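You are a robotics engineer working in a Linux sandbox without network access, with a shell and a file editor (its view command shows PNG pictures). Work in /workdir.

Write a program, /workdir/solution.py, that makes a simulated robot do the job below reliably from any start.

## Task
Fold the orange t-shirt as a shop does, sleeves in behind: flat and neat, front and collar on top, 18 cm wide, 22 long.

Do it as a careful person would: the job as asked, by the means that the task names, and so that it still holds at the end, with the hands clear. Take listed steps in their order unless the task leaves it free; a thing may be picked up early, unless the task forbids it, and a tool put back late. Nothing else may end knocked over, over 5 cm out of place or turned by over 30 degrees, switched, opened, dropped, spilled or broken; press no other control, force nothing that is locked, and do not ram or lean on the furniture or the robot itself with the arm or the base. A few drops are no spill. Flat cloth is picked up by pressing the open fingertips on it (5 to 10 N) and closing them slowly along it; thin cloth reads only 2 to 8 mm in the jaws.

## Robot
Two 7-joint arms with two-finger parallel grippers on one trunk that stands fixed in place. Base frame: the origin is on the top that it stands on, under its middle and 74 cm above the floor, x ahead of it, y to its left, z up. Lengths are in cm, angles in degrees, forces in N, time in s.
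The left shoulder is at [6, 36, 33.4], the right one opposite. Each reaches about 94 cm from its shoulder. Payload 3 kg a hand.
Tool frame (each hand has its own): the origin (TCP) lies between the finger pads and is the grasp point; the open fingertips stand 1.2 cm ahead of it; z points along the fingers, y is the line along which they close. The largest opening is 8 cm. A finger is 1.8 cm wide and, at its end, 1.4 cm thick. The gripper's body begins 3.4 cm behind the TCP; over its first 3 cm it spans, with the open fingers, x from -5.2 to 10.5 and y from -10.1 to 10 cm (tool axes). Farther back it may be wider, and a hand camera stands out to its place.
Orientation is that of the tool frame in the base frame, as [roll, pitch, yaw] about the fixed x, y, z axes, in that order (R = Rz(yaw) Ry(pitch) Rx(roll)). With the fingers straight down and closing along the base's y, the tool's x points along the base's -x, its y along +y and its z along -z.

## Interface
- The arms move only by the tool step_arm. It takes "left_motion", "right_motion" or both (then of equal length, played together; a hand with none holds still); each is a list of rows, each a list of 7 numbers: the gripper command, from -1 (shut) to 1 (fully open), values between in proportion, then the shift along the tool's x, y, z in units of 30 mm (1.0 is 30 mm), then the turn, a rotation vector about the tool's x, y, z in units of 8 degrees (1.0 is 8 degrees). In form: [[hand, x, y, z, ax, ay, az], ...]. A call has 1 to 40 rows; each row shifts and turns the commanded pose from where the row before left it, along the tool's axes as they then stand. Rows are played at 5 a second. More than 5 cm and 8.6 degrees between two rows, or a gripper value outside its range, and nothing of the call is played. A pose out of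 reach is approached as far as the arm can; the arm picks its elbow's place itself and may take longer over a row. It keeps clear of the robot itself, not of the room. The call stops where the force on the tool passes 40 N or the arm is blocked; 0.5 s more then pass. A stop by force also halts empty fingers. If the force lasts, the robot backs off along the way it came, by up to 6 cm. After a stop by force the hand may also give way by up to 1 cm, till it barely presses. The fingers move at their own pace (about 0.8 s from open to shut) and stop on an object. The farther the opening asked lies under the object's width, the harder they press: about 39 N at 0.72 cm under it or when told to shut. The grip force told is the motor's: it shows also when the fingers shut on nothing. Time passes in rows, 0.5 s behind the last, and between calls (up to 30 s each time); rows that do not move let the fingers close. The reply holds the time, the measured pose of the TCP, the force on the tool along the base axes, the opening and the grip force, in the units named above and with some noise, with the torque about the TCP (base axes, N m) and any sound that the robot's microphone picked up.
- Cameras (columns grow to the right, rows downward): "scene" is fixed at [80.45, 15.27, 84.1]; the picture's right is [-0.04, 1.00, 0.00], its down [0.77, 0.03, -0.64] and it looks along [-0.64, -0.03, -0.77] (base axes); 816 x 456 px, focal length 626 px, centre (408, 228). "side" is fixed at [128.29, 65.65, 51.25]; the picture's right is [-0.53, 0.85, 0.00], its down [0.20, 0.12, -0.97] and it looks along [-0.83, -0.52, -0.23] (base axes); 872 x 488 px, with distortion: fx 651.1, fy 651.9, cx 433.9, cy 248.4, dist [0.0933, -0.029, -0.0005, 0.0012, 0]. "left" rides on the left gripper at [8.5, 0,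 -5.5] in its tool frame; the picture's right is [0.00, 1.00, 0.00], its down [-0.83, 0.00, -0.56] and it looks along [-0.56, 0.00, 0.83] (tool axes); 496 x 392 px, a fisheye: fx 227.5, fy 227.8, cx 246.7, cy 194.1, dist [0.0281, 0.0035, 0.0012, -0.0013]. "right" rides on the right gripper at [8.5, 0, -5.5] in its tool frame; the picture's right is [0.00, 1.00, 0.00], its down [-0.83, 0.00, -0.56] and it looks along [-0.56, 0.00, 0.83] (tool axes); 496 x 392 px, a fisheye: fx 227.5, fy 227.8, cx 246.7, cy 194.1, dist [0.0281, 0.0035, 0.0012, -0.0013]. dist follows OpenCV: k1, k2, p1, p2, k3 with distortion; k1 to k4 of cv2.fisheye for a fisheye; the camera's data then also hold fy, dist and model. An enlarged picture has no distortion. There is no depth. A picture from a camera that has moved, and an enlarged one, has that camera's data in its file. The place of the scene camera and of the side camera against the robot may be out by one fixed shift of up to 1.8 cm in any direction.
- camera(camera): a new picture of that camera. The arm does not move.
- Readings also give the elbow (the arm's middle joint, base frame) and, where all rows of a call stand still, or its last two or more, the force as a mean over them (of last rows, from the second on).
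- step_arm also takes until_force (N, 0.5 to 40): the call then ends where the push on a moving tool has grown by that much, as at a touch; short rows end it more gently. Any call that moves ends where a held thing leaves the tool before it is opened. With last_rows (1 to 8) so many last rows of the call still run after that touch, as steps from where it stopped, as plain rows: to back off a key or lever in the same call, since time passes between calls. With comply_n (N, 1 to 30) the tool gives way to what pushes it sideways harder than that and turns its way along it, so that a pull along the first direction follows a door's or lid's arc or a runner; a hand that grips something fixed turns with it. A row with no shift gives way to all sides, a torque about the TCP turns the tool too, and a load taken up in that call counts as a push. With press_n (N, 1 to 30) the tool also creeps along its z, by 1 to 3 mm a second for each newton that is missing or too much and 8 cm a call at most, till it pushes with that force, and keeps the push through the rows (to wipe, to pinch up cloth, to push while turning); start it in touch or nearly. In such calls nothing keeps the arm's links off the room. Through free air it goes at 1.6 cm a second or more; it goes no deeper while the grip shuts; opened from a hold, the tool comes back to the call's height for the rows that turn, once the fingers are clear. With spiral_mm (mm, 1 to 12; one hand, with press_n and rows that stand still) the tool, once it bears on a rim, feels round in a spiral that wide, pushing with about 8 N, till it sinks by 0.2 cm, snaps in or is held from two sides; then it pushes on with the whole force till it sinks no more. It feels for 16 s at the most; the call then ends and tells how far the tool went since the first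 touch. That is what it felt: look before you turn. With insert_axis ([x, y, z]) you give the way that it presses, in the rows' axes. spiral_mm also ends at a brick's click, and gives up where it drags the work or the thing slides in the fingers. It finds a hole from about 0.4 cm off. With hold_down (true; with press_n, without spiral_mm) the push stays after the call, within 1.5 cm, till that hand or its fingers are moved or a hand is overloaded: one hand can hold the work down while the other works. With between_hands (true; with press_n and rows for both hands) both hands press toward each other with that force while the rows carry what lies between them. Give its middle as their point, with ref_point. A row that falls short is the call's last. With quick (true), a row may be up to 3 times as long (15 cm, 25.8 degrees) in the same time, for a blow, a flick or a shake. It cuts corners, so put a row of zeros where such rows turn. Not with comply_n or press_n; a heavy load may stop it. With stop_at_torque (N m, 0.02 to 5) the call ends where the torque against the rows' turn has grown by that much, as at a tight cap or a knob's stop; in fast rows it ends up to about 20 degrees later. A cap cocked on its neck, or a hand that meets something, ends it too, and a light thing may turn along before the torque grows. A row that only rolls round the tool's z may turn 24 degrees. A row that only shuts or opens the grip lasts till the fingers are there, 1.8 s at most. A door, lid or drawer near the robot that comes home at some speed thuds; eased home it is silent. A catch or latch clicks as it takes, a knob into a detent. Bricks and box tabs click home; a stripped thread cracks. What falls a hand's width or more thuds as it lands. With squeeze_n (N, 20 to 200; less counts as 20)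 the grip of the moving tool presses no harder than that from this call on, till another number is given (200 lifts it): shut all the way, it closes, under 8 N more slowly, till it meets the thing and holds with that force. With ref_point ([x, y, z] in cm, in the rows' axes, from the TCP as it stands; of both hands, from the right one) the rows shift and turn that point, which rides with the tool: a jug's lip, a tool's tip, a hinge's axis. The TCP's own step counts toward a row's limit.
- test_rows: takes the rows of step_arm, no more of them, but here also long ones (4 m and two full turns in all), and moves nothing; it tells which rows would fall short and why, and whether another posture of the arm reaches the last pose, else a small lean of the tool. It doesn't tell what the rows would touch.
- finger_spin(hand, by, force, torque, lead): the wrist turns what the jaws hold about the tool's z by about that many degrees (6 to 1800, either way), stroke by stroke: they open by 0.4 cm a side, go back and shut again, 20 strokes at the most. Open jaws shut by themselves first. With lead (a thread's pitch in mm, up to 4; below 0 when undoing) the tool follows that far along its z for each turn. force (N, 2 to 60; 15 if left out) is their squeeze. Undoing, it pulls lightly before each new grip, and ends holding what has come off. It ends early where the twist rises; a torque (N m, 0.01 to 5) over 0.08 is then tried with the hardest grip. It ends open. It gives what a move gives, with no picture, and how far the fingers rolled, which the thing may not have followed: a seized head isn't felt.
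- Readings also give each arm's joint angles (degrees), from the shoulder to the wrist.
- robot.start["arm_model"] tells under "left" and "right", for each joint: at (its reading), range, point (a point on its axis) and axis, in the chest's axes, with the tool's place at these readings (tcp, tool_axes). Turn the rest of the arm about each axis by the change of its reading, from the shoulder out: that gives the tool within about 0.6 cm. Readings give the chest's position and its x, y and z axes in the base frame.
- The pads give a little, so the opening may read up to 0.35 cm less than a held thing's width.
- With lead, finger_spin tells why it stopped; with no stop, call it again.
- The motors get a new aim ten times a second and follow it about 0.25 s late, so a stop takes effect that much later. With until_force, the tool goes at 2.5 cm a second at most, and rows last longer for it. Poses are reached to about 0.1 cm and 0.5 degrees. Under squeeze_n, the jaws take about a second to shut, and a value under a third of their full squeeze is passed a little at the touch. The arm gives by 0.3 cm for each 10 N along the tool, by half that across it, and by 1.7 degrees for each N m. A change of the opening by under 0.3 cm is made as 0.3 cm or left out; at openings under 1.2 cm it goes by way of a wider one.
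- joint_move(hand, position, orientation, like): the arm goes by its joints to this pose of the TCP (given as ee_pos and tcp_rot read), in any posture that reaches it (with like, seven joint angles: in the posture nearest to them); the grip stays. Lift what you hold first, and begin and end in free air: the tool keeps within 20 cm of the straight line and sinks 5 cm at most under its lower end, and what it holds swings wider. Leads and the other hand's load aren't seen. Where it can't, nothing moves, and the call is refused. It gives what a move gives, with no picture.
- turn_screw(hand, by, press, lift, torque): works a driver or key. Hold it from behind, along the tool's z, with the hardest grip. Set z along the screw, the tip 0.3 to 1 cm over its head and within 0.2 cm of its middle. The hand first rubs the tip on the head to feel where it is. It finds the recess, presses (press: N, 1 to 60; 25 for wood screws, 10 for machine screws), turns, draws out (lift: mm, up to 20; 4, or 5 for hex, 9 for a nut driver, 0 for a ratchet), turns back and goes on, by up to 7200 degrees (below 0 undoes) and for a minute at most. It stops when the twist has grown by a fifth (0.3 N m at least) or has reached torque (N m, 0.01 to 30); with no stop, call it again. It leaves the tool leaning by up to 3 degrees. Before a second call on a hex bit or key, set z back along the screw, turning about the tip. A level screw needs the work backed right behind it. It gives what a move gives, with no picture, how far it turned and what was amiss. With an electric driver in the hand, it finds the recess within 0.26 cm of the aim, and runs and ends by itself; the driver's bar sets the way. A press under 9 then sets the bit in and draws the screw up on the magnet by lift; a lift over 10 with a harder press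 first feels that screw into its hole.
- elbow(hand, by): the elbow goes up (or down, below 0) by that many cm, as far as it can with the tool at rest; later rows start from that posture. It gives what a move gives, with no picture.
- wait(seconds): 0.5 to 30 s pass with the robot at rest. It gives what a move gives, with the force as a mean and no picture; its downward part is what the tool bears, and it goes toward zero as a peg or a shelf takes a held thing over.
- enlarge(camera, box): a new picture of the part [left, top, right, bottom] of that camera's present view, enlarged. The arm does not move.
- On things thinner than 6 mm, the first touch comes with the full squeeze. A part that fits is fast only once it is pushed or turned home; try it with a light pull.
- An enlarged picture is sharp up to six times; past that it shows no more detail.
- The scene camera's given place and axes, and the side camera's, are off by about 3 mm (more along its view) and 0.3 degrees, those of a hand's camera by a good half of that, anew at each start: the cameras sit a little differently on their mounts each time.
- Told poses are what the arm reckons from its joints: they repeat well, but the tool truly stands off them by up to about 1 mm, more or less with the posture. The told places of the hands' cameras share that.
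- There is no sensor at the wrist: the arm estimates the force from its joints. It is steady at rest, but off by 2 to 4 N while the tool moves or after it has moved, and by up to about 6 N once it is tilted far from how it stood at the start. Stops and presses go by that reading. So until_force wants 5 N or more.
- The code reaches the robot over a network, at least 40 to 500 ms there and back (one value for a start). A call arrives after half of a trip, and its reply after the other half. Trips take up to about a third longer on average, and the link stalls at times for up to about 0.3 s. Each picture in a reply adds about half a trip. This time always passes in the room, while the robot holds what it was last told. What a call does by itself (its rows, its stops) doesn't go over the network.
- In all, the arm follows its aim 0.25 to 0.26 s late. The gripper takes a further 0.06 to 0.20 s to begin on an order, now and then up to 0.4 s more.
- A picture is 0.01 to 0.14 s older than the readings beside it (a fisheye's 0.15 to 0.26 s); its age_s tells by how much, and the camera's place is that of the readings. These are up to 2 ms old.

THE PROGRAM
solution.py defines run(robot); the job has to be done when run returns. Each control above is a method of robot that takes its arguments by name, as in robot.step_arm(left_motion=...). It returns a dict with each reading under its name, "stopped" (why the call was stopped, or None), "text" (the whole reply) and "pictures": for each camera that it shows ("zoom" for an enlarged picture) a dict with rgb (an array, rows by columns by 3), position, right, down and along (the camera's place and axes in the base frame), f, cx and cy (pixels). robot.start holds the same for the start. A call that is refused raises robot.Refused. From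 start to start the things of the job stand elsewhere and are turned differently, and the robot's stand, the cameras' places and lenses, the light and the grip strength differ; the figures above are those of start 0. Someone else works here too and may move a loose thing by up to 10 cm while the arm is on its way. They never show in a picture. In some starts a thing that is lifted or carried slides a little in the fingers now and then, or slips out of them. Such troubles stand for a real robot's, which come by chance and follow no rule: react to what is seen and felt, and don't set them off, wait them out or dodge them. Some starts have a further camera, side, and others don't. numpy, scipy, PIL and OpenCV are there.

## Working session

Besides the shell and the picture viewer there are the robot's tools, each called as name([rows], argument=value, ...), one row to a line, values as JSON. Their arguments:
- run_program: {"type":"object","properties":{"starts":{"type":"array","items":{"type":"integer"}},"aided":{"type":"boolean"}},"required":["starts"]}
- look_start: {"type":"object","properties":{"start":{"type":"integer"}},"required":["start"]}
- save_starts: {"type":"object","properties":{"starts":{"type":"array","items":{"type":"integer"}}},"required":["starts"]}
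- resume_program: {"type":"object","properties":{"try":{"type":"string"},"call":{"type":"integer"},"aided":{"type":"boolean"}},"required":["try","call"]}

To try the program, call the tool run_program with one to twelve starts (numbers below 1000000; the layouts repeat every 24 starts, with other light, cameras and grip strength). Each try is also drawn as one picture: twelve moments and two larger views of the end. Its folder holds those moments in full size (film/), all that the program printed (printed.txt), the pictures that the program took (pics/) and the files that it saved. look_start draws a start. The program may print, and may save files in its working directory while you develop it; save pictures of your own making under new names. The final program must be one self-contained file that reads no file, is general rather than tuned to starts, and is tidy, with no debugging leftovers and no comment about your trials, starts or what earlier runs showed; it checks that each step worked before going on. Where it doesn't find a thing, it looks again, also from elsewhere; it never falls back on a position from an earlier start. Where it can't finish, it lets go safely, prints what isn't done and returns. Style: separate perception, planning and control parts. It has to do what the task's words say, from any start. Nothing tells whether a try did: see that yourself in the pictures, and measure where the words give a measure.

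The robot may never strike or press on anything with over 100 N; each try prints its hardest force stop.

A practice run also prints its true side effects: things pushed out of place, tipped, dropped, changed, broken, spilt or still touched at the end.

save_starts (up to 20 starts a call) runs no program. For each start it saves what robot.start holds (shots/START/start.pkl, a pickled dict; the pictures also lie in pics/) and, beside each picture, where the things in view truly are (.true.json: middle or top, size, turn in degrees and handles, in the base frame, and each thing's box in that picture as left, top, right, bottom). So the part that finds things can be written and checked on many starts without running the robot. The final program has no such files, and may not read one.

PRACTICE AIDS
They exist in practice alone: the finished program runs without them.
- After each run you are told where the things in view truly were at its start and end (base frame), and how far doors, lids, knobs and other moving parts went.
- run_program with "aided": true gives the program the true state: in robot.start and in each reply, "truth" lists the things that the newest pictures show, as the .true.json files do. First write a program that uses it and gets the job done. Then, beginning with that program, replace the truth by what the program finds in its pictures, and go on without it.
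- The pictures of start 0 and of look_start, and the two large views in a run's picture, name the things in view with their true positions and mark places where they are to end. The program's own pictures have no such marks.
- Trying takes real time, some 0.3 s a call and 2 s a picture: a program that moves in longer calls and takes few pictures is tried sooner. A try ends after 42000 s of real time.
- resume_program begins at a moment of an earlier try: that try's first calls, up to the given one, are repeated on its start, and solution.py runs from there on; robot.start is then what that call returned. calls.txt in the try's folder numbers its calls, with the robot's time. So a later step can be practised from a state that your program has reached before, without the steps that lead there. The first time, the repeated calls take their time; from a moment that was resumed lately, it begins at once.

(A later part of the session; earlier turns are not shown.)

```bash
cd /workdir; cat src/h_steps.py src/j_job.py
```

```text
# ----------------------------------------------------------------------------------------------------------------------
# Planning: the steps that spread and fold the shirt
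# ----------------------------------------------------------------------------------------------------------------------

HANG = 43.0  # length of the hanging shirt
CLEAR_OF_MAST = 17.0
NARROW, WIDEST_ALONG_Y, WIDEST = 24.0, 33.0, 42.5  # distances between the two hands
HEAPED, BUNCHED, OPEN = 450, 650, 800  # areas that the shirt covers
HEAP_BITE, HEM_BITE, RIDGE_BITE, MIDDLE_BITE = 2.8, 2.8, 3.6, 5.5

# The long fold: the pinched crease's distance from the shirt's axis, and the width of the front between the creases.
RIDGE, PANEL = WIDTH / 2 - 0.7, WIDTH - 1.2
RIDGE_INSET, RIDGE_STRETCH = 1.3, 1.0

# The cross fold: the pinches' distance from the collar's end. The bend of the crease adds the rest of the length.
COLLAR_HALF = LENGTH - 1.2
MIDDLE_INSET, MIDDLE_STRETCH, MIDDLE_LIFT = 2.8, -1.0, 19.5

# Places to pat the packet, beside its axis and from its cross crease.
PATS, PAT_OPEN = [(u, v) for v in (2.6, 8.3, 14.0) for u in (-4.2, 4.2)], 4.0

# Angles by which a pinch may be turned, with their costs.
SQUARELY = {0: 0, 20: 8, -20: 8, 40: 32, -40: 32}
ROUGHLY = {0: 0, 35: 6, -35: 6, 70: 20, -70: 20}
ANY_WAY = dict.fromkeys((0, 45, 90, 135), 0)


@dataclass
class LastLay:
    """What is known from laying the shirt down: the way the hands went, where they let go, and which face is up.

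    `by_hem` counts how many times in a row it has hung by its hem.
    """
    way: tuple = (0.0, 0.0)
    held: tuple = ()
    by_hem: int = 0
    face_up: bool = None

    @property
    def up(self):
        """The direction in which the collar is thought to lie."""
        return np.multiply(self.way, -1 if self.by_hem else 1)

    def hung_by(self, points):
        """Whether these are the places that it last hung by."""
        return len(self.held) > 0 and all(norm(points - place).min() < 8 for place in self.held)


@dataclass
class Corners:
    """Two places to hang the shirt by, the way from them into the cloth, and which face is thought to be up."""
    points: np.ndarray
    spots: list
    inward: np.ndarray
    face_up: bool
    of_hem: bool

    def widest(self, pinches):
        """How far apart the hands may draw these pinches."""
        missing = max(HEM_WIDTH - norm(np.subtract(*self.points)), 0)
        return span(pinches) + missing + 0.5 if self.of_hem else WIDEST

    def faces_robot(self, pinches):
        """Whether the shirt's front faces the robot when it hangs from the left and the right pinch."""
        return (left_of(pinches[0].point - pinches[1].point) @ self.inward > 0) == self.face_up

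    def twist(self, pinches, way):
        """The twist of the hands with which a lay along `way` leaves the shirt face up."""
        return 90 if self.faces_robot(pinches) == (way[1] > 0) else -90


def heap_spot(scene, tip, misses):
    """The ways to pinch a tip of which nothing more is known."""
    like = Pinch(unit(scene.centre - tip), HEAP_BITE, 0.8 if scene.area < 400 else 0.3)
    return spot_at(scene, tip, like, ANY_WAY, misses)


def corners_at(scene, ends, last, misses, of_hem=False):
    """The corners at two indices of the outline."""
    points = scene.outline[ends]
    inward = inward_of(scene, points)
    spots = [spot_at(scene, point, Pinch(inward, HEM_BITE, 0.2), ROUGHLY, misses) if of_hem
             else heap_spot(scene, point, misses) for point in points]
    face_up = scene.face_up or scene.area < HEAPED if last.face_up is None else last.face_up
    return Corners(points, spots, inward, face_up, of_hem)


def corner_choices(scene, last, misses):
    """Pairs of corners, best first.

    Hanging by the cuffs squares the shirt up, and hanging by the hem then lays it flat, so the two take turns.
    Of a bunched shirt, the tip that hung lowest is a true corner, and makes a new pair with another.
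    """
    tips = scene.tips()
    pairs = [([a, b], pair_features(scene, [a, b], last.up)) for a, b in itertools.combinations(tips, 2)
             if norm(scene.outline[a] - scene.outline[b]) > 14]
    if scene.area > HEAPED and last.by_hem <= (0 if scene.face_up else 1):
        hems = [(odds(LIKE_HEM, features), ends) for ends, features in pairs if features["span"] > 16.5]
        for chance, ends in sorted(hems, reverse=True)[:2]:
            if chance > -1:
                yield corners_at(scene, ends, last, misses, of_hem=True)
    if last.by_hem:
        heights = (np.outer([1, -1], left_of(last.up)) + 0.6 * last.up) @ scene.outline.T
        for clear in (0, CLEAR_OF_MAST):
            yield corners_at(scene, np.where(norm(scene.outline) > clear, heights, -np.inf).argmax(1), last, misses)

    def promise(ends, features):
        chance = odds(LIKE_CUFFS, features)
        lowest = tips[np.argmin(scene.outline[tips] @ last.way)]
        if len(last.held) and not last.by_hem and scene.area < BUNCHED and lowest in ends:
            chance = max(chance, odds(LIKE_HEM, features) + 2.5) + 3
        return chance - 5 * last.hung_by(scene.outline[ends])

    for ends, _ in sorted(pairs, key=lambda pair: -promise(*pair))[:12]:
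        yield corners_at(scene, ends, last, misses)


def lane(edge):
    """How far ahead of the robot the shirt is laid."""
    return np.clip(edge - 19.5, 24.5, 29.0)


def lays_along_y(corners, pinches, width, edge, squareness=1.0):
    """Lays along the front of the robot, best first, each with its twist."""
    ways = []
    for out, before, beyond in ((0, 24.5, 22.0), (2.5, 23.0, 22.0)):
        for way in (1, -1):
            start, end = np.array([[lane(edge) + out, -way * before], [lane(edge + 2.5), way * beyond]])
            twist = squareness * corners.twist(pinches, end - start)
            ways.append((lay(start, end, twist, width, HANG, 30.0 if corners.of_hem else 10.0), twist))
    return ways


def lays_along_x(width, edge):
    """Lays away from the robot, for a hold that is too wide to be laid along its front."""
    return [lay(np.array([x, 0.0]), np.array([min(edge - 5.0, x + 33), 0.0]), 0, width, 36)
            for x in (12.5, 14.5, 17.5, 20.5)]


def hangs(corners, pinches, edge):
    """Routes that hang the shirt from its pinched corners and lay it down, at about the width it is likely to have."""
    if span(pinches) > WIDEST_ALONG_Y and not corners.of_hem:
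        return [hoist(pinches, HOLD, 0) + lays_along_x(span(pinches), edge)[2]]
    ways = lays_along_y(corners, pinches, max(span(pinches), NARROW), edge)
    if corners.of_hem:
        return [hoist(pinches, route[0].tips.mean(0), twist) + route[1:] for route, twist in ways]
    return [hoist(pinches, HOLD, 0) + route for route, _ in ways]


def lays(corners, pinches, tips, width, edge):
    """Routes, best first, that lay the shirt down from where it hangs, once its width is known."""
    routes = [route for route, _ in lays_along_y(corners, pinches, width, edge) if width < WIDEST_ALONG_Y]
    if corners.of_hem:
        routes = sorted(routes, key=lambda route: norm(route[0].tips - tips).sum())[:3]
    if width > NARROW:
        return routes + lays_along_x(width, edge)
    return routes + [route for part in (0.5, 0) for route, _ in lays_along_y(corners, pinches, width, edge, part)[:2]]


def trails(pinches, edge):
    """Routes on which one hand draws a heap out along the front of the robot."""
    stages = (-18, 40), (0, 21), (18, 3)
    return [[Via(np.array([tip])) for tip in (at(pinches[0].point, 6), *([lane(edge), way * y, z] for y, z in stages))]
            for way in (1, -1)]


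def crease_spot(scene, start, way, like, inset):
    """Pinches across a crease that runs from `start` along `way`, where it first meets the cloth."""
    found = pinches_on(scene, start, like, SQUARELY, np.outer(np.arange(0, 16, CELL), way), inset)
    return [replace(pinch, cost=pinch.cost - norm(pinch.point - start) ** 2 / 2) for pinch in found]


def sides_under(scene, shirt, misses):
    """Spots and routes that hang the shirt by its outer crease and lay it down on its two sides."""
    like = Pinch(shirt.across, RIDGE_BITE + 0.5 * misses, 0.2)
    spots = [crease_spot(scene, shirt.place([RIDGE, v]), way, like, RIDGE_INSET)
             for v, way in ((-2, shirt.up), (FULL_LENGTH + 2, -shirt.up))]
    end = np.array([min(scene.edge - 4.5, 42), 0])
    stages = ((-3, 24, 0), (0, 36, 0), (-0.5, 31.5, 0), (-9.5, 23.5, 0), (-PANEL - 3.7, PANEL, 0),
              (0.5 - PANEL, PANEL, 0), (-9.3, 7.3, 0), (-6, 3, 5), (0, 2.2, 15))
    return spots, lambda pinches: [sweep(pinches, end, toward(0), stages, RIDGE_STRETCH)]


def hem_under(scene, strip, misses):
    """Spots and routes that hang the strip by its middle and lay its collar half down on its hem half."""
    up, lift = strip.up, MIDDLE_LIFT
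    middle = strip.middle + (strip.length / 2 - COLLAR_HALF) * up
    likes = [(way, Pinch(up, MIDDLE_BITE + 0.5 * misses, 0.5, -25 * way)) for way in (left_of(up), -left_of(up))]
    spots = [[replace(pinch, cost=pinch.cost + 15 * less) for less in (0, 0.7, 1.4)
              for pinch in crease_spot(scene, middle - 15 * way, way, like, MIDDLE_INSET - less)]
             for way, like in likes]
    stages = (-lift / 2, lift / 2 + 2, 0), (1.5 - lift, lift, 0), (-lift / 2, lift / 2, 0), (-5, 5, 10), (-1, 3.2, 20)

    def routes(pinches):
        return [sweep(pinches, (pinches[0].point + pinches[1].point) / 2, -up, stages, MIDDLE_STRETCH)]

    return spots, routes


def pat_at(packet, aside, from_crease):
    """Spot and route that press the open fingertips on a place of the packet."""
    point = packet.middle + aside * left_of(packet.up) + (from_crease - packet.length / 2) * packet.up
    spot = [Pinch(closing, PAT_OPEN, 1.0, point=point, opening=PAT_OPEN, cost=cost)
            for closing, cost in ((left_of(packet.up), 0), (packet.up, SECOND_CHOICE))]
    return [spot], lambda pinches: [[Via(np.array([at(point, 8)]))]]


# ----------------------------------------------------------------------------------------------------------------------
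# The job
# ----------------------------------------------------------------------------------------------------------------------

MOST_STEPS, MOST_SECONDS = 48, 36000  # after these the job is given up
LAST_FRESH_STEP, LAST_FRESH_SECOND = 27, 17000  # after these a folded shirt is not undone again
MOST_IN_VAIN = 5
STRIP_LEVEL, PACKET_LEVEL = 1.0, 1.2  # heights of the outline of folded cloth
LAY_PACE, FOLD_PACE = 2.2, 2.4
FOLD_OPEN, FOLD_AWAY, FOLD_UP = 3.5, 2.0, 2.0  # how the fingers let go of a crease

# Limits for a flat shirt and for a neat packet. Each step that has been taken eases them a little.
TRUE_STAR, FLAT_MISFIT, FLAT_GAPS, LEEWAY_A_STEP = 0.5, 1.25, np.array([5.2, 2.5, 2.1]), 0.03
FLAW_A_STEP, HOPELESS = 0.006, 1.4


class Job:
    """Spreads the shirt out face up, folds its sides and its hem half in behind, and looks after each step."""

    def __init__(self, robot):
        self.hands = Hands(robot)
        self.views, self.scene, self.edge = None, None, FARTHEST
        self.last, self.doubted = LastLay(), np.zeros(2)
        self.steps = self.earlier_steps = self.misses = 0
        self.began = time.monotonic()

    def look(self, level=CLOTH_LEVEL):
        """Map the shirt from above; where it does not show, look again, and from either side."""
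        for shift in ((0, 0), (0, 0), (4, 14), (4, -14)):
            with contextlib.suppress(Trouble):
                self.views = self.hands.look(shift)
                self.scene = Scene(self.views, level, self.edge)
                self.edge = self.scene.edge
                return
        raise GiveUp("the shirt is not to be seen on the table")

    def step(self, spots, routes, carry):
        """Pinch the spots, carry them and let go. Returns whether that worked, or None if there is no safe way."""
        def onto_table(pinches):
            return [route for route in routes(pinches) if route[-1].tips[:, 0].max() < self.edge - 0.5]

        reach = self.hands.reach(spots, onto_table) if all(spots) else None
        if not reach:
            return None
        self.steps += 1
        if self.steps > MOST_STEPS or time.monotonic() - self.began > MOST_SECONDS:
            raise GiveUp("the shirt would not lie flat, or not fold neatly, in the steps that there was time for")
        try:
            self._check_unmoved(self.hands.hover(reach), reach.pinches)
            self.hands.press(reach)
            self.hands.close()
            carry(reach)
        except Trouble as trouble:
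            print(f"step {self.steps} failed: {trouble}")
            self.misses += isinstance(trouble, Lost)
            self.hands.put_down(self.edge)
            return False
        self.misses = 0
        return True

    def _check_unmoved(self, views, pinches):
        """Compare close views with the scene, unless a second look from above has already settled that doubt."""
        settled = norm(self.scene.centre - self.doubted) <= 0.5
        if not settled and not all(map(self.scene.agrees, views, (p.point for p in pinches))):
            self.doubted = self.scene.centre
            raise Trouble("the shirt seems to have been moved")

    def _sweep(self, reach):
        """Carry the cloth along its planned route and let go."""
        self.last = LastLay()
        self.hands.carry(reach.motion, slice(3, None), pace=FOLD_PACE)
        self.hands.release(FOLD_OPEN, FOLD_AWAY * last_way(reach.route), FOLD_UP)
        self.last = LastLay(last_way(reach.route), reach.route[-1].tips[:, :2])

    def _hang_and_lay(self, corners, reach):
        """Lift the shirt, draw it taut between the hands, and lay it down."""
        by_hem = self.last.by_hem + 1 if corners.of_hem else 0
        self.last = LastLay()
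        self.hands.carry(reach.motion, slice(3, 6))
        width = self.hands.stretch(corners.widest(reach.pinches), 0.25 if by_hem else 0.4)
        self.hands.raise_elbows()
        route, motion = self.hands.way(lays(corners, reach.pinches, self.hands.tips(), width, self.edge))
        self.hands.carry(motion, pace=LAY_PACE)
        way = last_way(route)
        self.hands.release(3.5, 2.5 * way)
        self.last = LastLay(way, route[-1].tips[:, :2], by_hem)
        if way[0] > 0.7 and self.scene.area > OPEN:
            # Laid away from the robot the shirt is pleated, so the star no longer tells which face is up.
            self.last.face_up = corners.faces_robot(reach.pinches)

    def hang_by(self, corners):
        return self.step(corners.spots, partial(hangs, corners, edge=self.edge), partial(self._hang_and_lay, corners))

    def draw_out(self, tip):
        return self.step([heap_spot(self.scene, tip, self.misses)], partial(trails, edge=self.edge), self._sweep)

    def hang_once(self, afresh=False):
        """Hang the shirt by two corners and lay it down again; with no two in reach, draw it out by one.

        To begin afresh it is drawn out by its far end, which also gets it out of lying on its side.
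        """
        self.scene.read_stitches([self.hands.close_up(self.views, part) for part in self.scene.quarters()])
        far_end = self.scene.outline[np.argmax(self.scene.outline @ self.last.up)] - 4 * self.last.up
        tries = itertools.chain(map(self.draw_out, [far_end] if afresh else []),
                                map(self.hang_by, corner_choices(self.scene, self.last, self.misses)),
                                map(self.draw_out, self.scene.outline[self.scene.tips()]))
        if all(worked is None for worked in tries):
            raise GiveUp("no corner of the shirt is within reach")
        self.look()

    def flat_shirt(self):
        """The shirt's pose, if it lies flat on its back. The more steps have been taken, the less flat will do."""
        if not self.scene.star or self.scene.star.trueness < TRUE_STAR:
            return None
        shirt, leeway = find_shirt(self.scene), 1 + LEEWAY_A_STEP * (self.steps - self.earlier_steps)
        flat = shirt.misfit(self.scene) < leeway * FLAT_MISFIT and (shirt.gaps(self.scene) < leeway * FLAT_GAPS).all()
        return shirt if flat else None

    def spread_out(self):
        """Hang and lay the shirt till it lies flat. Lays by the hem that leave it otherwise count as in vain."""
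        self.earlier_steps, in_vain = self.steps, 0
        self.hang_once()
        while not self.flat_shirt():
            if self.last.by_hem:
                front_shows = self.scene.star and lookup(self.scene.depth, self.scene.star.middle) > 6
                in_vain += 1 if front_shows else MOST_IN_VAIN / 2
            afresh = in_vain >= MOST_IN_VAIN
            self.hang_once(afresh)
            in_vain = 0 if afresh else in_vain

    def _fold(self, spots, routes, up, level):
        """Make one fold and look at it. Returns the shirt's new bounds, or None if the fold failed."""
        worked = self.step(spots, routes, self._sweep)
        if worked is None:
            raise Trouble("a crease of the shirt is out of reach")
        self.look(level if worked else CLOTH_LEVEL)
        if not worked:
            return None
        folded = find_bounds(self.scene, up)
        self.last = LastLay(-folded.up, by_hem=2)
        return folded

    def fold_sides(self):
        """Fold both sides and their sleeves in behind. Returns the bounds of the strip."""
        for shirt in iter(self.flat_shirt, None):
            strip = self._fold(*sides_under(self.scene, shirt, self.misses), [0, shirt.up[1]], STRIP_LEVEL)
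            if strip:
                return strip
        raise Trouble("the shirt no longer lies flat")

    def fold_in_half(self, strip):
        """Fold the hem half in behind. Returns the bounds of the packet."""
        while strip.length > 35 and (self.will_do(strip.flaw_as_strip()) or not self.may_start_over()):
            packet = self._fold(*hem_under(self.scene, strip, self.misses), strip.up, PACKET_LEVEL)
            if packet:
                return packet
            strip = find_bounds(self.scene, strip.up)
        raise Trouble(f"with its sides folded the shirt is {strip}, and not tidy")

    def pat_flat(self, packet):
        """Press the packet down, place by place, while it may yet do. Returns its new bounds."""
        for place in PATS:
            if packet.flaw_as_packet() > HOPELESS and self.may_start_over():
                break
            reach = self.hands.reach(*pat_at(packet, *place))
            if reach:
                self.hands.pat(reach)
                self.look(PACKET_LEVEL)
                packet = find_bounds(self.scene, packet.up)
        return packet

    def will_do(self, flaw):
        return flaw < 1 + FLAW_A_STEP * self.steps

    def may_start_over(self):
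        return self.steps <= LAST_FRESH_STEP and time.monotonic() - self.began < LAST_FRESH_SECOND

    def finish(self):
        """Fold the shirt, and do it again while the result is not neat and there are steps to spare."""
        self.look()
        while True:
            try:
                self.spread_out()
                packet = self.pat_flat(self.fold_in_half(self.fold_sides()))
            except Trouble as trouble:
                print(f"Starting over: {trouble}.")
                continue
            if self.will_do(packet.flaw_as_packet()):
                return packet
            if not self.may_start_over():
                raise GiveUp(f"it is {packet}, and not neat")
            print(f"Starting over: the shirt is {packet}, and not neat.")


def run(robot):
    try:
        print(f"The shirt is folded, front on top, {Job(robot).finish()}.")
    except GiveUp as reason:
        print(f"The shirt is not folded as asked: {reason}.")
```

```bash
cd /workdir; cat src/i_control.py; ls runs/030_start248; ls runs/030_start248/film; cat runs/030_start248/printed.txt; tail -50 runs/030_start248/calls.txt
```

```text
# ----------------------------------------------------------------------------------------------------------------------
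# Control
# ----------------------------------------------------------------------------------------------------------------------

# A hand's state is the place of its fingertips, its heading, and its lean along x and y.
LOOK = {s: np.array([33.0, 15 * SIGN[s], 35.0, -90 * SIGN[s], 0.0, 0.0]) for s in SIDES}
RISE = np.r_[UP, 0, 0, 0]
SHUT, EMPTY = 0.0, 0.1  # the opening asked for a pinch, and the opening read when it has missed
FINGER_WIDTH, FINGER_THICKNESS = 1.8, 1.4
ARM_GIVE = 0.02  # cm for each N
ON_TABLE, OFF_TABLE = 0.08, 0.45  # lowest heights of a finger's edge when it pinches and when it lets go
RANK_COST = 25.0  # of each better route that is passed over
MOST_CHOICES = 16
RELAXED = 0.97  # width of hanging cloth, as a part of its width when taut


@dataclass
class Reach:
    """Which hands take which pinches, and how they get there."""
    sides: tuple
    pinches: list
    route: list
    motion: Motion


class Hands:
    """Moves both hands and checks from the readings that they did as told."""

    def __init__(self, robot):
        self.robot = robot
        chest = np.array(robot.start["chest position"])
        self.arms = {s: Arm(s, robot.start["arm_model"][s], chest) for s in SIDES}
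        self.planner = MotionPlanner(self.arms)
        self.opening = {s: WIDE_OPEN for s in SIDES}
        self.states = {s: LOOK[s] / 2 for s in SIDES}
        self.holding = ()
        self._read(robot.start)

    def _read(self, reply):
        self.reply = reply
        self.joints = {s: np.radians(reply[s + "_joint angles"]) for s in SIDES}
        for s in SIDES:
            rot = Rot.from_euler("xyz", reply[s + "_tcp_rot"], degrees=True).as_matrix()
            self.states[s] = np.r_[reply[s + "_ee_pos"] + TIP_AHEAD * rot[:, 2], angles_of(rot, self.states[s][3])]

    def _step(self, paths, **options):
        """One call that takes the hands through the given states, a row for each. Returns why it stopped, if it did."""
        motions = {}
        for s, path in paths.items():
            pos, rot = tool_pose(np.vstack([self.states[s], path]))
            moves = np.stack([np.diff(pos, axis=0) / 3, np.degrees(turn_between(rot[:-1], rot[1:])) / 8], 1)
            grip = np.full(len(path), self.opening[s] / 4 - 1)
            motions[s + "_motion"] = np.column_stack([grip, (moves @ rot[:-1]).reshape(-1, 6)]).tolist()
        try:
            reply = self.robot.step_arm(**motions, **options)
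        except self.robot.Refused as refusal:
            raise Trouble(f"a move was refused: {refusal}") from refusal
        aims = {**self.states, **{s: np.array(path[-1]) for s, path in paths.items()}}
        self.states = {s: (self.states[s] + aims[s]) / 2 for s in SIDES}
        self._read(reply)
        if reply["stopped"]:
            return reply["stopped"]
        if any(norm(self.states[s][:3] - aims[s][:3]) > 1.5 for s in SIDES):
            return "an arm fell short of its goal"
        self.states = aims
        return None

    def _play(self, states, pace=4.5):
        """Pass through the states at `pace` cm a row."""
        corners = np.array([np.vstack([self.states[s], states[s]]) for s in states])
        pos, _ = tool_pose(corners)
        turns = norm(np.diff(corners[..., 3:], axis=1))
        spans = np.maximum(norm(np.diff(pos, axis=1)) / pace, turns / 7.2).max(0)
        rows = np.concatenate([np.linspace(corners[:, i], corners[:, i + 1], int(np.ceil(n + 1e-6)) + 1)[1:]
                               for i, n in enumerate(spans)])
        for part in np.array_split(rows, -(-len(rows) // 40)):
            stopped = self._step(dict(zip(states, np.swapaxes(part, 0, 1))))
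            if stopped:
                raise Trouble(stopped)

    def _plan(self, keys, rounds=12):
        """Plan for the hands that have keys; a hand without any gets out of the way."""
        count = len(next(iter(keys.values())))
        aside = {s: [Key(np.array([40, 33 * SIGN[s], 40]), LOOK[s][3], slack=(10, 0, 0))] * count for s in SIDES}
        return self.planner.plan(self.joints, self.states, {**aside, **keys}, rounds)

    def tips(self):
        return np.array([self.states[s][:3] for s in self.holding])

    def _views(self, sides):
        return [View(self.robot.camera(camera=s)["pictures"][s]) for s in sides]

    def close_up(self, views, points):
        """An enlarged picture of these points of the table, by the hand whose view shows them better."""
        def worth(side):
            view, raised = views[SIDES.index(side)], np.column_stack([points, np.zeros(len(points))])
            return 40 * (view.project(raised)[1] & ~view.behind_gripper(raised)).mean() - norm(raised - view.pos).mean()

        side = max(SIDES, key=worth)
        whole = views[SIDES.index(side)]
        try:
            return View(self.robot.enlarge(camera=side, box=whole.box(points, 5.0))["pictures"]["zoom"], whole)
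        except self.robot.Refused:
            return whole

    def look(self, shift=(0, 0)):
        """Take the empty hands above the table and return what their cameras see."""
        if any(norm(self.states[s] - LOOK[s]) > 2 for s in SIDES):
            self.opening = {s: WIDE_OPEN for s in SIDES}
            halfway = {s: (self.states[s] + LOOK[s]) / 2 for s in SIDES}
            motion = self._plan({s: [Key(h[:3] + [3, 0, 3], h[3], h[4:], (8, 40, 25)),
                                     Key(LOOK[s][:3], LOOK[s][3], slack=(0, 0, 0))] for s, h in halfway.items()})
            raised = {s: [np.r_[at(state, max(state[2], 18)), state[3:]]] for s, state in self.states.items()}
            with contextlib.suppress(Trouble):
                self._play(motion.states if motion.breach < 1.5 else raised)
            self._settle_postures()
        if any(shift):
            self._play({s: [LOOK[s] + np.r_[shift, 0, 0, 0, 0]] for s in SIDES})
        return self._views(SIDES)

    def _settle_postures(self):
        """Take an arm to its looking pose by its joints, if it is not there with its elbow on top."""
        for s in SIDES + SIDES[:1]:
            if abs(self.joints[s][2]) > np.radians(10) or norm(self.states[s][:3] - LOOK[s][:3]) > 2:
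                pos, rot = tool_pose(LOOK[s])
                q = np.radians([[40, -25, 0, 135, 0, 65, -50]])
                for _ in range(30):
                    q = self.arms[s].follow(q * (np.arange(7) != 2), pos[None], rot[None])
                euler = Rot.from_matrix(rot).as_euler("xyz", degrees=True)
                with contextlib.suppress(self.robot.Refused):
                    self._read(self.robot.joint_move(hand=s, position=pos.tolist(), orientation=euler.tolist(),
                                                     like=np.degrees(q[0]).tolist()))
                    self.states[s][3] = LOOK[s][3] + wrap(self.states[s][3] - LOOK[s][3])

    @staticmethod
    def _carry_keys(headings, tips, vias):
        """Keys for hands that hold cloth at `tips`; two hands turn with the line between them."""
        lines = np.unwrap([bearing(t[0] - t[-1]) for t in [tips] + [v.tips for v in vias]], period=360)
        return {s: [Key(v.tips[i], headings[s] + line - lines[0], np.broadcast_to(v.lean, (2, 2))[i], (0, v.twist, 20))
                    for v, line in zip(vias, lines[1:])] for i, s in enumerate(headings)}

    def _approach(self, side, pinch, state):
        """Keys that take a hand halfway, above its pinch, and down next to the cloth."""
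        tip, heading, now = state[:3], state[3], self.states[side]
        return [Key((tip + now[:3]) / 2 + 4 * UP, (heading + now[3]) / 2, slack=(8, 60, 30), guess=state[4:] / 2),
                Key(tip, heading, pinch.lean, (0, 5, 20), level=True, back=8, guess=state[4:]),
                Key(tip, tied=True, back=1.3)]

    def _stances(self, side, spot):
        """The pinches of a spot with the states in which one hand can take them, their costs and the arm's spheres."""
        pinches, states = [], []
        for pinch, flip, lean in itertools.product(spot, (0, 180), range(-52, 53, 13)):
            middle = bearing(pinch.point - self.arms[side].base) - 45 * SIGN[side]
            heading = middle + wrap(bearing(pinch.closing) + 90 + flip - middle)
            pinches.append(pinch)
            states.append(np.r_[pinch.point, CLOTH_LEVEL, heading, lean * toward(heading)])
        pinches, states = np.array(pinches), np.array(states)
        breaches, balls = self.planner.sweep(side, self.joints[side], np.linspace(self.states[side], states, 12)[1:])
        costs = [p.cost + 4 * (norm(state[4:] - p.lean) / 20) ** 2 for p, state in zip(pinches, states)]
        free = breaches[-1].max(1) < 1
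        return pinches[free], states[free], (costs + 25 * (breaches[-1] ** 2).sum(1))[free], balls[-1, free]

    def _choices(self, sides, spots):
        """The cheapest ways for these hands to stand on their spots together, no two of them with like headings."""
        pinches, states, costs, balls = zip(*map(self._stances, sides, spots))
        total = sum(np.ix_(*costs))
        if len(sides) == 2 and total.size:
            breaches = self.planner.mutual(balls[0][:, None], balls[1][None])
            total = np.where(breaches.max(-1) < 1.3, total + 25 * (breaches ** 2).sum(-1), np.inf)
        for _ in range(MOST_CHOICES):
            if not np.isfinite(total).any():
                return
            picks = np.unravel_index(np.argmin(total), total.shape)
            taken = [p[i] for p, i in zip(pinches, picks)]
            approaches = [self._approach(s, p, st[i]) for s, p, st, i in zip(sides, taken, states, picks)]
            yield total[picks], sides, taken, approaches
            total[np.ix_(*(np.abs(st[:, 3] - st[i, 3]) < 12 for st, i in zip(states, picks)))] = np.inf

    def reach(self, spots, routes):
        """The best safe way to pinch the spots, one hand for each, and carry them along a route; or None.

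        `routes` gives the routes, best first, for the pinches in the order left hand, right hand.
        """
        if len(spots) == 1:
            shares = [((s,), spots) for s in SIDES]
        else:
            shares = [(SIDES, (a, b)) for a, b in (spots, spots[::-1])
                      if norm(a[0].point - b[0].point) > 7 and unit(a[0].point - b[0].point)[1] > -0.6]
        choices = sorted((choice for share in shares for choice in self._choices(*share)), key=lambda choice: choice[0])
        found = []
        for estimate, sides, pinches, keys in choices:
            for rank, route in enumerate(routes(pinches)):
                if len(found) > 3 or any(cost < estimate + RANK_COST * rank for cost, _ in found):
                    break
                headings = {s: k[1].heading for s, k in zip(sides, keys)}
                onward = self._carry_keys(headings, [p.point for p in pinches], route)
                for s, k in zip(sides, keys):
                    for key in onward[s][:3]:
                        if norm(key.tip - k[1].tip) < 9:
                            key.guess = k[1].guess
                motion = self._plan({s: k + onward[s] for s, k in zip(sides, keys)})
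                if motion.safe:
                    cost = motion.cost + RANK_COST * rank + sum(p.cost for p in pinches)
                    found.append((cost, Reach(sides, pinches, route, motion)))
        return min(found, key=lambda way: way[0])[1] if found else None

    def hover(self, reach):
        """Take the open fingers above their spots and return what their cameras see there."""
        self.opening.update({s: p.opening for s, p in zip(reach.sides, reach.pinches)})
        self._play({s: states[:2] for s, states in reach.motion.states.items()})
        return self._views(reach.sides)

    def press(self, reach):
        """Lower the fingertips step by step till they bear on the cloth or the table."""
        self.holding = reach.sides
        states = np.array([reach.motion.states[s][2] for s in self.holding])
        lean = np.radians(norm(states[:, 4:]))
        to_lowest_edge = unit(states[:, 4:]) * (FINGER_WIDTH / 2 * np.cos(lean) * np.minimum(lean / 0.2, 1))[:, None]
        states[:, :2] = [p.point for p in reach.pinches] - to_lowest_edge
        floor = FINGER_WIDTH / 2 * np.sin(lean) + ON_TABLE
        states[:, 2] = floor + [p.thickness for p in reach.pinches]
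        idle = self._pushes()
        self._touch({s: [reach.motion.states[s][2] + p.thickness * RISE, *(state + np.outer([0.45, 0.2, 0], RISE))]
                     for s, p, state in zip(self.holding, reach.pinches, states)})
        for _ in range(6):
            pushes = self._pushes() - idle
            change = np.select([pushes < 4.0, pushes < 6.5, pushes > 15], [-0.45, -0.12, (pushes - 10) * ARM_GIVE])
            heights = np.maximum(states[:, 2] + change, floor)
            if np.abs(heights - states[:, 2]).max() < 0.05:
                return
            states[:, 2] = heights
            self._touch({s: [state] for s, state in zip(self.holding, states)})

    def _touch(self, states):
        """Go down through the states; a stop by force just short of the last one is the touch that was sought."""
        try:
            self._play(states, pace=2.4)
        except Trouble:
            if any(norm(self.states[s][:3] - path[-1][:3]) > 0.8 for s, path in states.items()):
                raise

    def pat(self, reach):
        """Press the open fingertips on the cloth and lift them off again."""
        with contextlib.suppress(Trouble):
            self.hover(reach)
            self.press(reach)
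        if self.holding:
            self.release(reach.pinches[0].opening, rise=3.0)

    def close(self):
        """Close the fingers along the cloth and lift it a little; close higher where it pushes back too hard."""
        self.opening.update({s: SHUT for s in self.holding})
        for rise in (0.0, 0.25, 0.25):
            if not self._step({s: self.states[s] + np.outer([rise, rise, 0.9], RISE) for s in self.holding}):
                return self._check_hold()
        raise Trouble("the fingers do not close")

    def _pushes(self):
        return np.array([self.reply[s + "_wrist_force"][2] for s in self.holding])

    def _check_hold(self):
        empty = any(self.reply[s + "_grip_width"] < EMPTY for s in self.holding)
        if empty or "left the tool" in str(self.reply["stopped"]):
            raise Lost("there is no cloth between the fingers")

    def way(self, routes):
        """The first route along which the hands can safely take what they hold, with its motion."""
        tried = []
        for route in routes:
            motion = self._plan(self._carry_keys({s: self.states[s][3] for s in self.holding}, self.tips(), route))
            tried.append((route, motion))
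            if motion.safe:
                break
        route, motion = min(tried, key=lambda way: way[1].breach)
        if motion.breach > 1.4:
            raise Trouble("there is no safe way on")
        return route, motion

    def carry(self, motion, part=slice(None), pace=4.5):
        """Play a part of a motion, and check that the cloth is still held."""
        self._play({s: states[part] for s, states in motion.states.items()}, pace)
        self._check_hold()

    def raise_elbows(self):
        """Bring an elbow that has swung out back on top."""
        for s in SIDES:
            if abs(np.sin(self.joints[s][1]) * np.sin(self.joints[s][2])) > 0.2:
                with contextlib.suppress(self.robot.Refused):
                    self._read(self.robot.elbow(hand=s, by=10))

    def stretch(self, limit, pace):
        """Draw the hands apart. Returns the width at which the cloth is just taut, or the limit if that comes first."""
        left, right = self.tips()
        room = max((limit - norm(left - right)) / 2, 0.1)
        steps = np.linspace(0, room, min(int(room / pace) + 2, 41))[1:, None]
        apart = steps * np.r_[unit(left - right), 0, 0, 0]
        taut = self._step({s: self.states[s] + SIGN[s] * apart for s in SIDES}, until_force=5)
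        self._check_hold()
        return RELAXED * float(norm(np.subtract(*self.tips()))) if taut else limit

    def release(self, opening, away=(0.0, 0.0), rise=0.0):
        """Let go and draw the fingers out of the cloth."""
        sides, self.holding = self.holding, ()
        self.opening.update({s: opening for s in sides})
        self._step({s: [self._off_table(self.states[s], opening)] for s in sides})
        keys = {s: [Key(state[:3] + at(away, rise), tied=True),
                    Key(state[:3] + at(away, rise + 3), state[3], state[4:], (1.5, 10, 15), back=4)]
                for s, state in self.states.items() if s in sides}
        motion = self._plan(keys, rounds=5)
        if motion.breach > 1.4:
            motion = self._plan({s: [Key(self.states[s][:3], tied=True, back=6)] for s in sides}, rounds=3)
        with contextlib.suppress(Trouble):
            self._play(motion.states, pace=3.5)

    @staticmethod
    def _off_table(state, opening):
        """The state, raised if the lower finger would scrape the table at that opening."""
        dip = np.abs(orientation(state[3:])[2, :2]) @ [FINGER_WIDTH / 2, opening / 2 + FINGER_THICKNESS]
        return state + max(dip + OFF_TABLE - state[2], 0) * RISE

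    def put_down(self, edge):
        """After a failed step: lower whatever is held onto the middle of the table, and let go."""
        if self.holding and self.tips()[:, 2].max() > 20:
            self.holding = tuple(s for s in self.holding if self.reply[s + "_grip_width"] >= EMPTY)
            if self.holding:
                tips, middle = self.tips(), np.array([min(edge - 17, 30), 0, 6])
                width, lowered = min(norm(tips[0] - tips[-1]), 25), [tips - tips.mean(0) + middle]
                lowered += [pair(middle, twist, width)[:len(tips)] for twist in (0, 45, -45)]
                lowered.sort(key=lambda low: low[:, 0].max() > edge - 9)
                with contextlib.suppress(Trouble):
                    self.carry(self.way([[Via(low + 25 * UP), Via(low)] for low in lowered])[1])
        if self.holding:
            self.release(4.0)
calls.txt
film
film.png
pics
printed.txt
solution.py
00_0s.png
01_19s.png
02_43s.png
03_56s.png
04_77s.png
05_101s.png
06_118s.png
07_149s.png
08_172s.png
09_192s.png
10_225s.png
11_250s.png
The shirt is folded, front on top, 18.1 cm wide, 21.8 cm long and 2.4 cm thick.
79 186.2 s step_arm
80 186.4 s camera
81 186.7 s camera
82 189.5 s step_arm
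83 189.7 s camera
84 191.7 s step_arm
85 192.7 s step_arm
86 193.7 s step_arm
87 194.7 s step_arm
88 196.0 s step_arm
89 198.9 s step_arm
90 199.1 s camera
91 199.4 s camera
92 203.0 s step_arm
93 203.2 s camera
94 205.3 s step_arm
95 206.2 s step_arm
96 207.2 s step_arm
97 208.1 s step_arm
98 209.0 s step_arm
99 210.6 s step_arm
100 213.4 s step_arm
101 213.6 s camera
102 213.9 s camera
103 216.9 s step_arm
104 217.2 s camera
105 219.2 s step_arm
106 220.2 s step_arm
107 221.1 s step_arm
108 222.6 s step_arm
109 225.2 s step_arm
110 225.4 s camera
111 225.7 s camera
112 228.7 s step_arm
113 228.9 s camera
114 231.0 s step_arm
115 232.0 s step_arm
116 232.9 s step_arm
117 234.4 s step_arm
118 237.0 s step_arm
119 237.2 s camera
120 237.5 s camera
121 240.7 s step_arm
122 240.9 s camera
123 242.9 s step_arm
124 243.9 s step_arm
125 245.4 s step_arm
126 248.7 s step_arm
127 248.9 s camera
128 249.3 s camera
```

```bash
cd /workdir; for d in runs/030_*; do echo "== $d $(wc -l < $d/calls.txt) calls, $(ls $d/pics/*.png | wc -l) pics"; cat $d/printed.txt | cut -c1-150; done; ls runs/030_start248/pics | head -80 | tr '\n' ' '; cat dev/util.py; cat dev/full_view.py
```

```text
== runs/030_start240 698 calls, 280 pics
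step 2 failed: there is no cloth between the fingers
Starting over: the shirt is 22.6 cm wide, 20.9 cm long and 2.9 cm thick, and not neat.
Starting over: the shirt is 21.7 cm wide, 21.0 cm long and 3.5 cm thick, and not neat.
step 27 failed: the shirt seems to have been moved
step 29 failed: there is no cloth between the fingers
The shirt is folded, front on top, 19.4 cm wide, 21.2 cm long and 2.8 cm thick.
== runs/030_start242 250 calls, 100 pics
Starting over: with its sides folded the shirt is 17.9 cm wide, 40.0 cm long and 2.0 cm thick, and not tidy.
The shirt is folded, front on top, 19.5 cm wide, 21.3 cm long and 2.8 cm thick.
== runs/030_start243 281 calls, 112 pics
step 4 failed: there is no cloth between the fingers
Starting over: the shirt is 19.3 cm wide, 19.9 cm long and 4.2 cm thick, and not neat.
step 8 failed: there is no cloth between the fingers
The shirt is folded, front on top, 19.3 cm wide, 21.6 cm long and 2.6 cm thick.
== runs/030_start245 315 calls, 126 pics
step 1 failed: there is no cloth between the fingers
step 8 failed: the shirt seems to have been moved
Starting over: the shirt is 20.0 cm wide, 22.0 cm long and 3.1 cm thick, and not neat.
The shirt is folded, front on top, 19.6 cm wide, 21.4 cm long and 3.0 cm thick.
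== runs/030_start248 128 calls, 48 pics
The shirt is folded, front on top, 18.1 cm wide, 21.8 cm long and 2.4 cm thick.
== runs/030_start251 602 calls, 234 pics
step 1 failed: there is no cloth between the fingers
step 4 failed: the shirt seems to have been moved
Starting over: the shirt is 22.0 cm wide, 21.0 cm long and 3.8 cm thick, and not neat.
Starting over: the shirt is 20.5 cm wide, 22.4 cm long and 2.3 cm thick, and not neat.
Starting over: the shirt is 17.3 cm wide, 21.5 cm long and 4.3 cm thick, and not neat.
The shirt is not folded as asked: it is 19.8 cm wide, 22.1 cm long and 2.9 cm thick, and not neat.
== runs/030_start253 140 calls, 56 pics
The shirt is folded, front on top, 18.1 cm wide, 22.2 cm long and 2.3 cm thick.
== runs/030_start254 744 calls, 296 pics
Starting over: the shirt is 18.8 cm wide, 22.0 cm long and 4.9 cm thick, and not neat.
step 14 failed: there is no cloth between the fingers
Starting over: with its sides folded the shirt is 17.1 cm wide, 43.0 cm long and 2.5 cm thick, and not tidy.
Starting over: the shirt is 20.9 cm wide, 21.9 cm long and 2.9 cm thick, and not neat.
Starting over: a crease of the shirt is out of reach.
The shirt is not folded as asked: it is 23.4 cm wide, 23.9 cm long and 2.1 cm thick, and not neat.
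== runs/030_start256 472 calls, 182 pics
Starting over: the shirt is 20.3 cm wide, 21.4 cm long and 2.4 cm thick, and not neat.
Starting over: a crease of the shirt is out of reach.
The shirt is folded, front on top, 19.2 cm wide, 21.5 cm long and 2.5 cm thick.
== runs/030_start259 385 calls, 153 pics
Starting over: the shirt is 19.7 cm wide, 21.7 cm long and 3.2 cm thick, and not neat.
step 8 failed: the shirt seems to have been moved
step 9 failed: the shirt seems to have been moved
The shirt is folded, front on top, 19.4 cm wide, 20.7 cm long and 3.4 cm thick.
== runs/030_start261 350 calls, 136 pics
Starting over: the shirt is 20.7 cm wide, 20.5 cm long and 3.4 cm thick, and not neat.
Starting over: the shirt is 18.8 cm wide, 21.4 cm long and 4.3 cm thick, and not neat.
The shirt is folded, front on top, 19.2 cm wide, 21.9 cm long and 2.8 cm thick.
== runs/030_start262 804 calls, 325 pics
Starting over: the shirt is 20.5 cm wide, 22.5 cm long and 2.7 cm thick, and not neat.
step 5 failed: an arm fell short of its goal
step 10 failed: there is no cloth between the fingers
step 13 failed: there is no cloth between the fingers
Starting over: the shirt is 20.2 cm wide, 20.0 cm long and 3.7 cm thick, and not neat.
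Starting over: the shirt is 20.9 cm wide, 21.3 cm long and 3.0 cm thick, and not neat.
step 38 failed: stopped in row 6 (right hand): the force on the tool passed its limit at 52 N (the readings are from after the stop); the commanded po
The shirt is folded, front on top, 18.7 cm wide, 23.2 cm long and 2.7 cm thick.
000_left.json 000_left.png 000_right.json 000_right.png 000_scene.json 000_scene.png 000_side.json 000_side.png 002_left.json 002_left.png 003_right.json 003_right.png 004_zoom.json 004_zoom.png 005_zoom.json 005_zoom.png 007_zoom.json 007_zoom.png 008_zoom.json 008_zoom.png 011_left.json 011_left.png 012_right.json 012_right.png 030_left.json 030_left.png 031_right.json 031_right.png 032_zoom.json 032_zoom.png 033_zoom.json 033_zoom.png 034_zoom.json 034_zoom.png 035_zoom.json 035_zoom.png 039_left.json 039_left.png 040_right.json 040_right.png 056_left.json 056_left.png 057_right.json 057_right.png 060_left.json 060_left.png 061_right.json 061_right.png 073_left.json 073_left.png 074_right.json 074_right.png 077_left.json 077_left.png 078_right.json 078_right.png 088_left.json 088_left.png 089_right.json 089_right.png 091_right.json 091_right.png 100_left.json 100_left.png 101_right.json 101_right.png 103_left.json 103_left.png 111_left.json 111_left.png 112_right.json 112_right.png 115_right.json 115_right.png 123_left.json 123_left.png 124_right.json 124_right.png 127_right.json 127_right.png import json, cv2, numpy as np, pickle, glob
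def pic(path):
    d=json.load(open(path[:-4]+'.json')); d['rgb']=cv2.imread(path)[:,:,::-1].copy(); return d
def start(i): return pickle.load(open(f'/workdir/shots/{i}/start.pkl','rb'))
def tile(ims,cols,out,h=None):
    if h: ims=[cv2.resize(im,(int(im.shape[1]*h/im.shape[0]),h),interpolation=cv2.INTER_AREA) for im in ims]
    rows=[np.hstack(ims[i:i+cols]) for i in range(0,len(ims),cols)]
    W=max(r.shape[1] for r in rows)
    cv2.imwrite(out,np.vstack([np.pad(r,((0,0),(0,W-r.shape[1]),(0,0))) for r in rows])[:,:,::-1])
import re
def shots_of(run):
    """call number -> picture file"""
    L=open(f'/workdir/runs/{run}/log.txt').read(); F=[f for f in sorted(glob.glob(f'/workdir/runs/{run}/pics/*.png')) if '/000_' not in f]
    if F and int(F[0].split('/')[-1][:3])>20: F=F[1:]
    return dict(zip(map(int,re.findall(r'^  #(\d+) (?:camera|enlarge)',L,re.M)),F)),[int(x) for x in re.findall(r'^LOOK (\d+)',L,re.M)],L
# ----------------------------------------------------------------------------------------------------------------------
# Perception: cameras
# ----------------------------------------------------------------------------------------------------------------------

class View:
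    """A picture with its camera: maps between pixels and the base frame. An enlarged one is part of a `whole`."""

    def __init__(self, pic, whole=None):
        self.whole = whole or self
        self.rgb = np.ascontiguousarray(pic["rgb"], dtype=np.uint8)
        self.pos = np.array(pic["position"], float)
        self.axes = np.array([pic["right"], pic["down"], pic["along"]], float)
        self.focal = np.array([pic["f"], pic.get("fy") or pic["f"]], float)
        self.centre = np.array([pic["cx"], pic["cy"]], float)
        self.model = pic.get("model")
        self.dist = np.array(pic["dist"], float) if self.model else None

    def project(self, pts):
        """Pixels of base-frame points, and which of them fall inside the picture."""
        c = (np.asarray(pts, float) - self.pos) @ self.axes.T
        if self.model == "fisheye":
            r = np.hypot(c[..., 0], c[..., 1]) + 1e-9
            t = np.arctan2(r, c[..., 2])
            xy = c[..., :2] * (t * np.polyval([*self.dist[::-1], 1], t * t) / r)[..., None]
            ok = t < 1.12
        else:
            xy = c[..., :2] / np.maximum(c[..., 2:], 1e-3)
            r2 = (xy ** 2).sum(-1)
            ok = (c[..., 2] > 0) & (r2 < (1.0 if self.model else 25.0))
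            if self.model:
                xy = xy * (1 + self.dist[0] * r2 + self.dist[1] * r2 * r2)[..., None]
        px = xy * self.focal + self.centre
        h, w = self.rgb.shape[:2]
        ok = ok & (px[..., 0] >= 0) & (px[..., 0] <= w - 1) & (px[..., 1] >= 0) & (px[..., 1] <= h - 1)
        return px, ok

    def behind_gripper(self, pts):
        """Which points the open fingers or the palm hide from their hand's camera."""
        x, y = np.moveaxis((self.whole.project(pts)[0] - self.whole.centre) / self.whole.focal, -1, 0)
        return (y > 0.55) | ((y > 0.22) & (np.abs(x) > 0.3))

    def box(self, xy, margin):
        """The part of the picture that shows these points of the table, with a margin round them."""
        around = (xy[:, None] + margin * toward(np.arange(0, 360, 45))).reshape(-1, 2)
        px, size = self.project(np.column_stack([around, np.zeros(len(around))]))[0], self.rgb.shape[1::-1]
        return np.clip([px.min(0), px.max(0)], 0, size).astype(int).ravel().tolist()

    def rays(self, px):
        """Unit directions, in the base frame, of the rays through these pixels."""
        xy = (np.asarray(px, float) - self.centre) / self.focal
        rd = np.hypot(xy[..., 0], xy[..., 1]) + 1e-9
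        t = rd
        if self.model == "fisheye":
            for _ in range(6):
                t = rd / np.polyval([*self.dist[::-1], 1], t * t)
        else:
            for _ in range(6 if self.model else 0):
                t = rd / (1 + self.dist[0] * t ** 2 + self.dist[1] * t ** 4)
            t = np.arctan(t)
        c = np.concatenate([xy * (np.sin(t) / rd)[..., None], np.cos(t)[..., None]], -1)
        return c @ self.axes

    def on_level(self, px, z=0.0):
        d = self.rays(px)
        return self.pos + d * ((z - self.pos[2]) / d[..., 2])[..., None]

    def sample(self, pts, image=None):
        px, ok = self.project(pts)
        px = np.clip(px, -9999, 9999).astype(np.float32)
        out = cv2.remap(self.rgb if image is None else image, px[..., 0], px[..., 1], cv2.INTER_LINEAR)
        return out, ok
```

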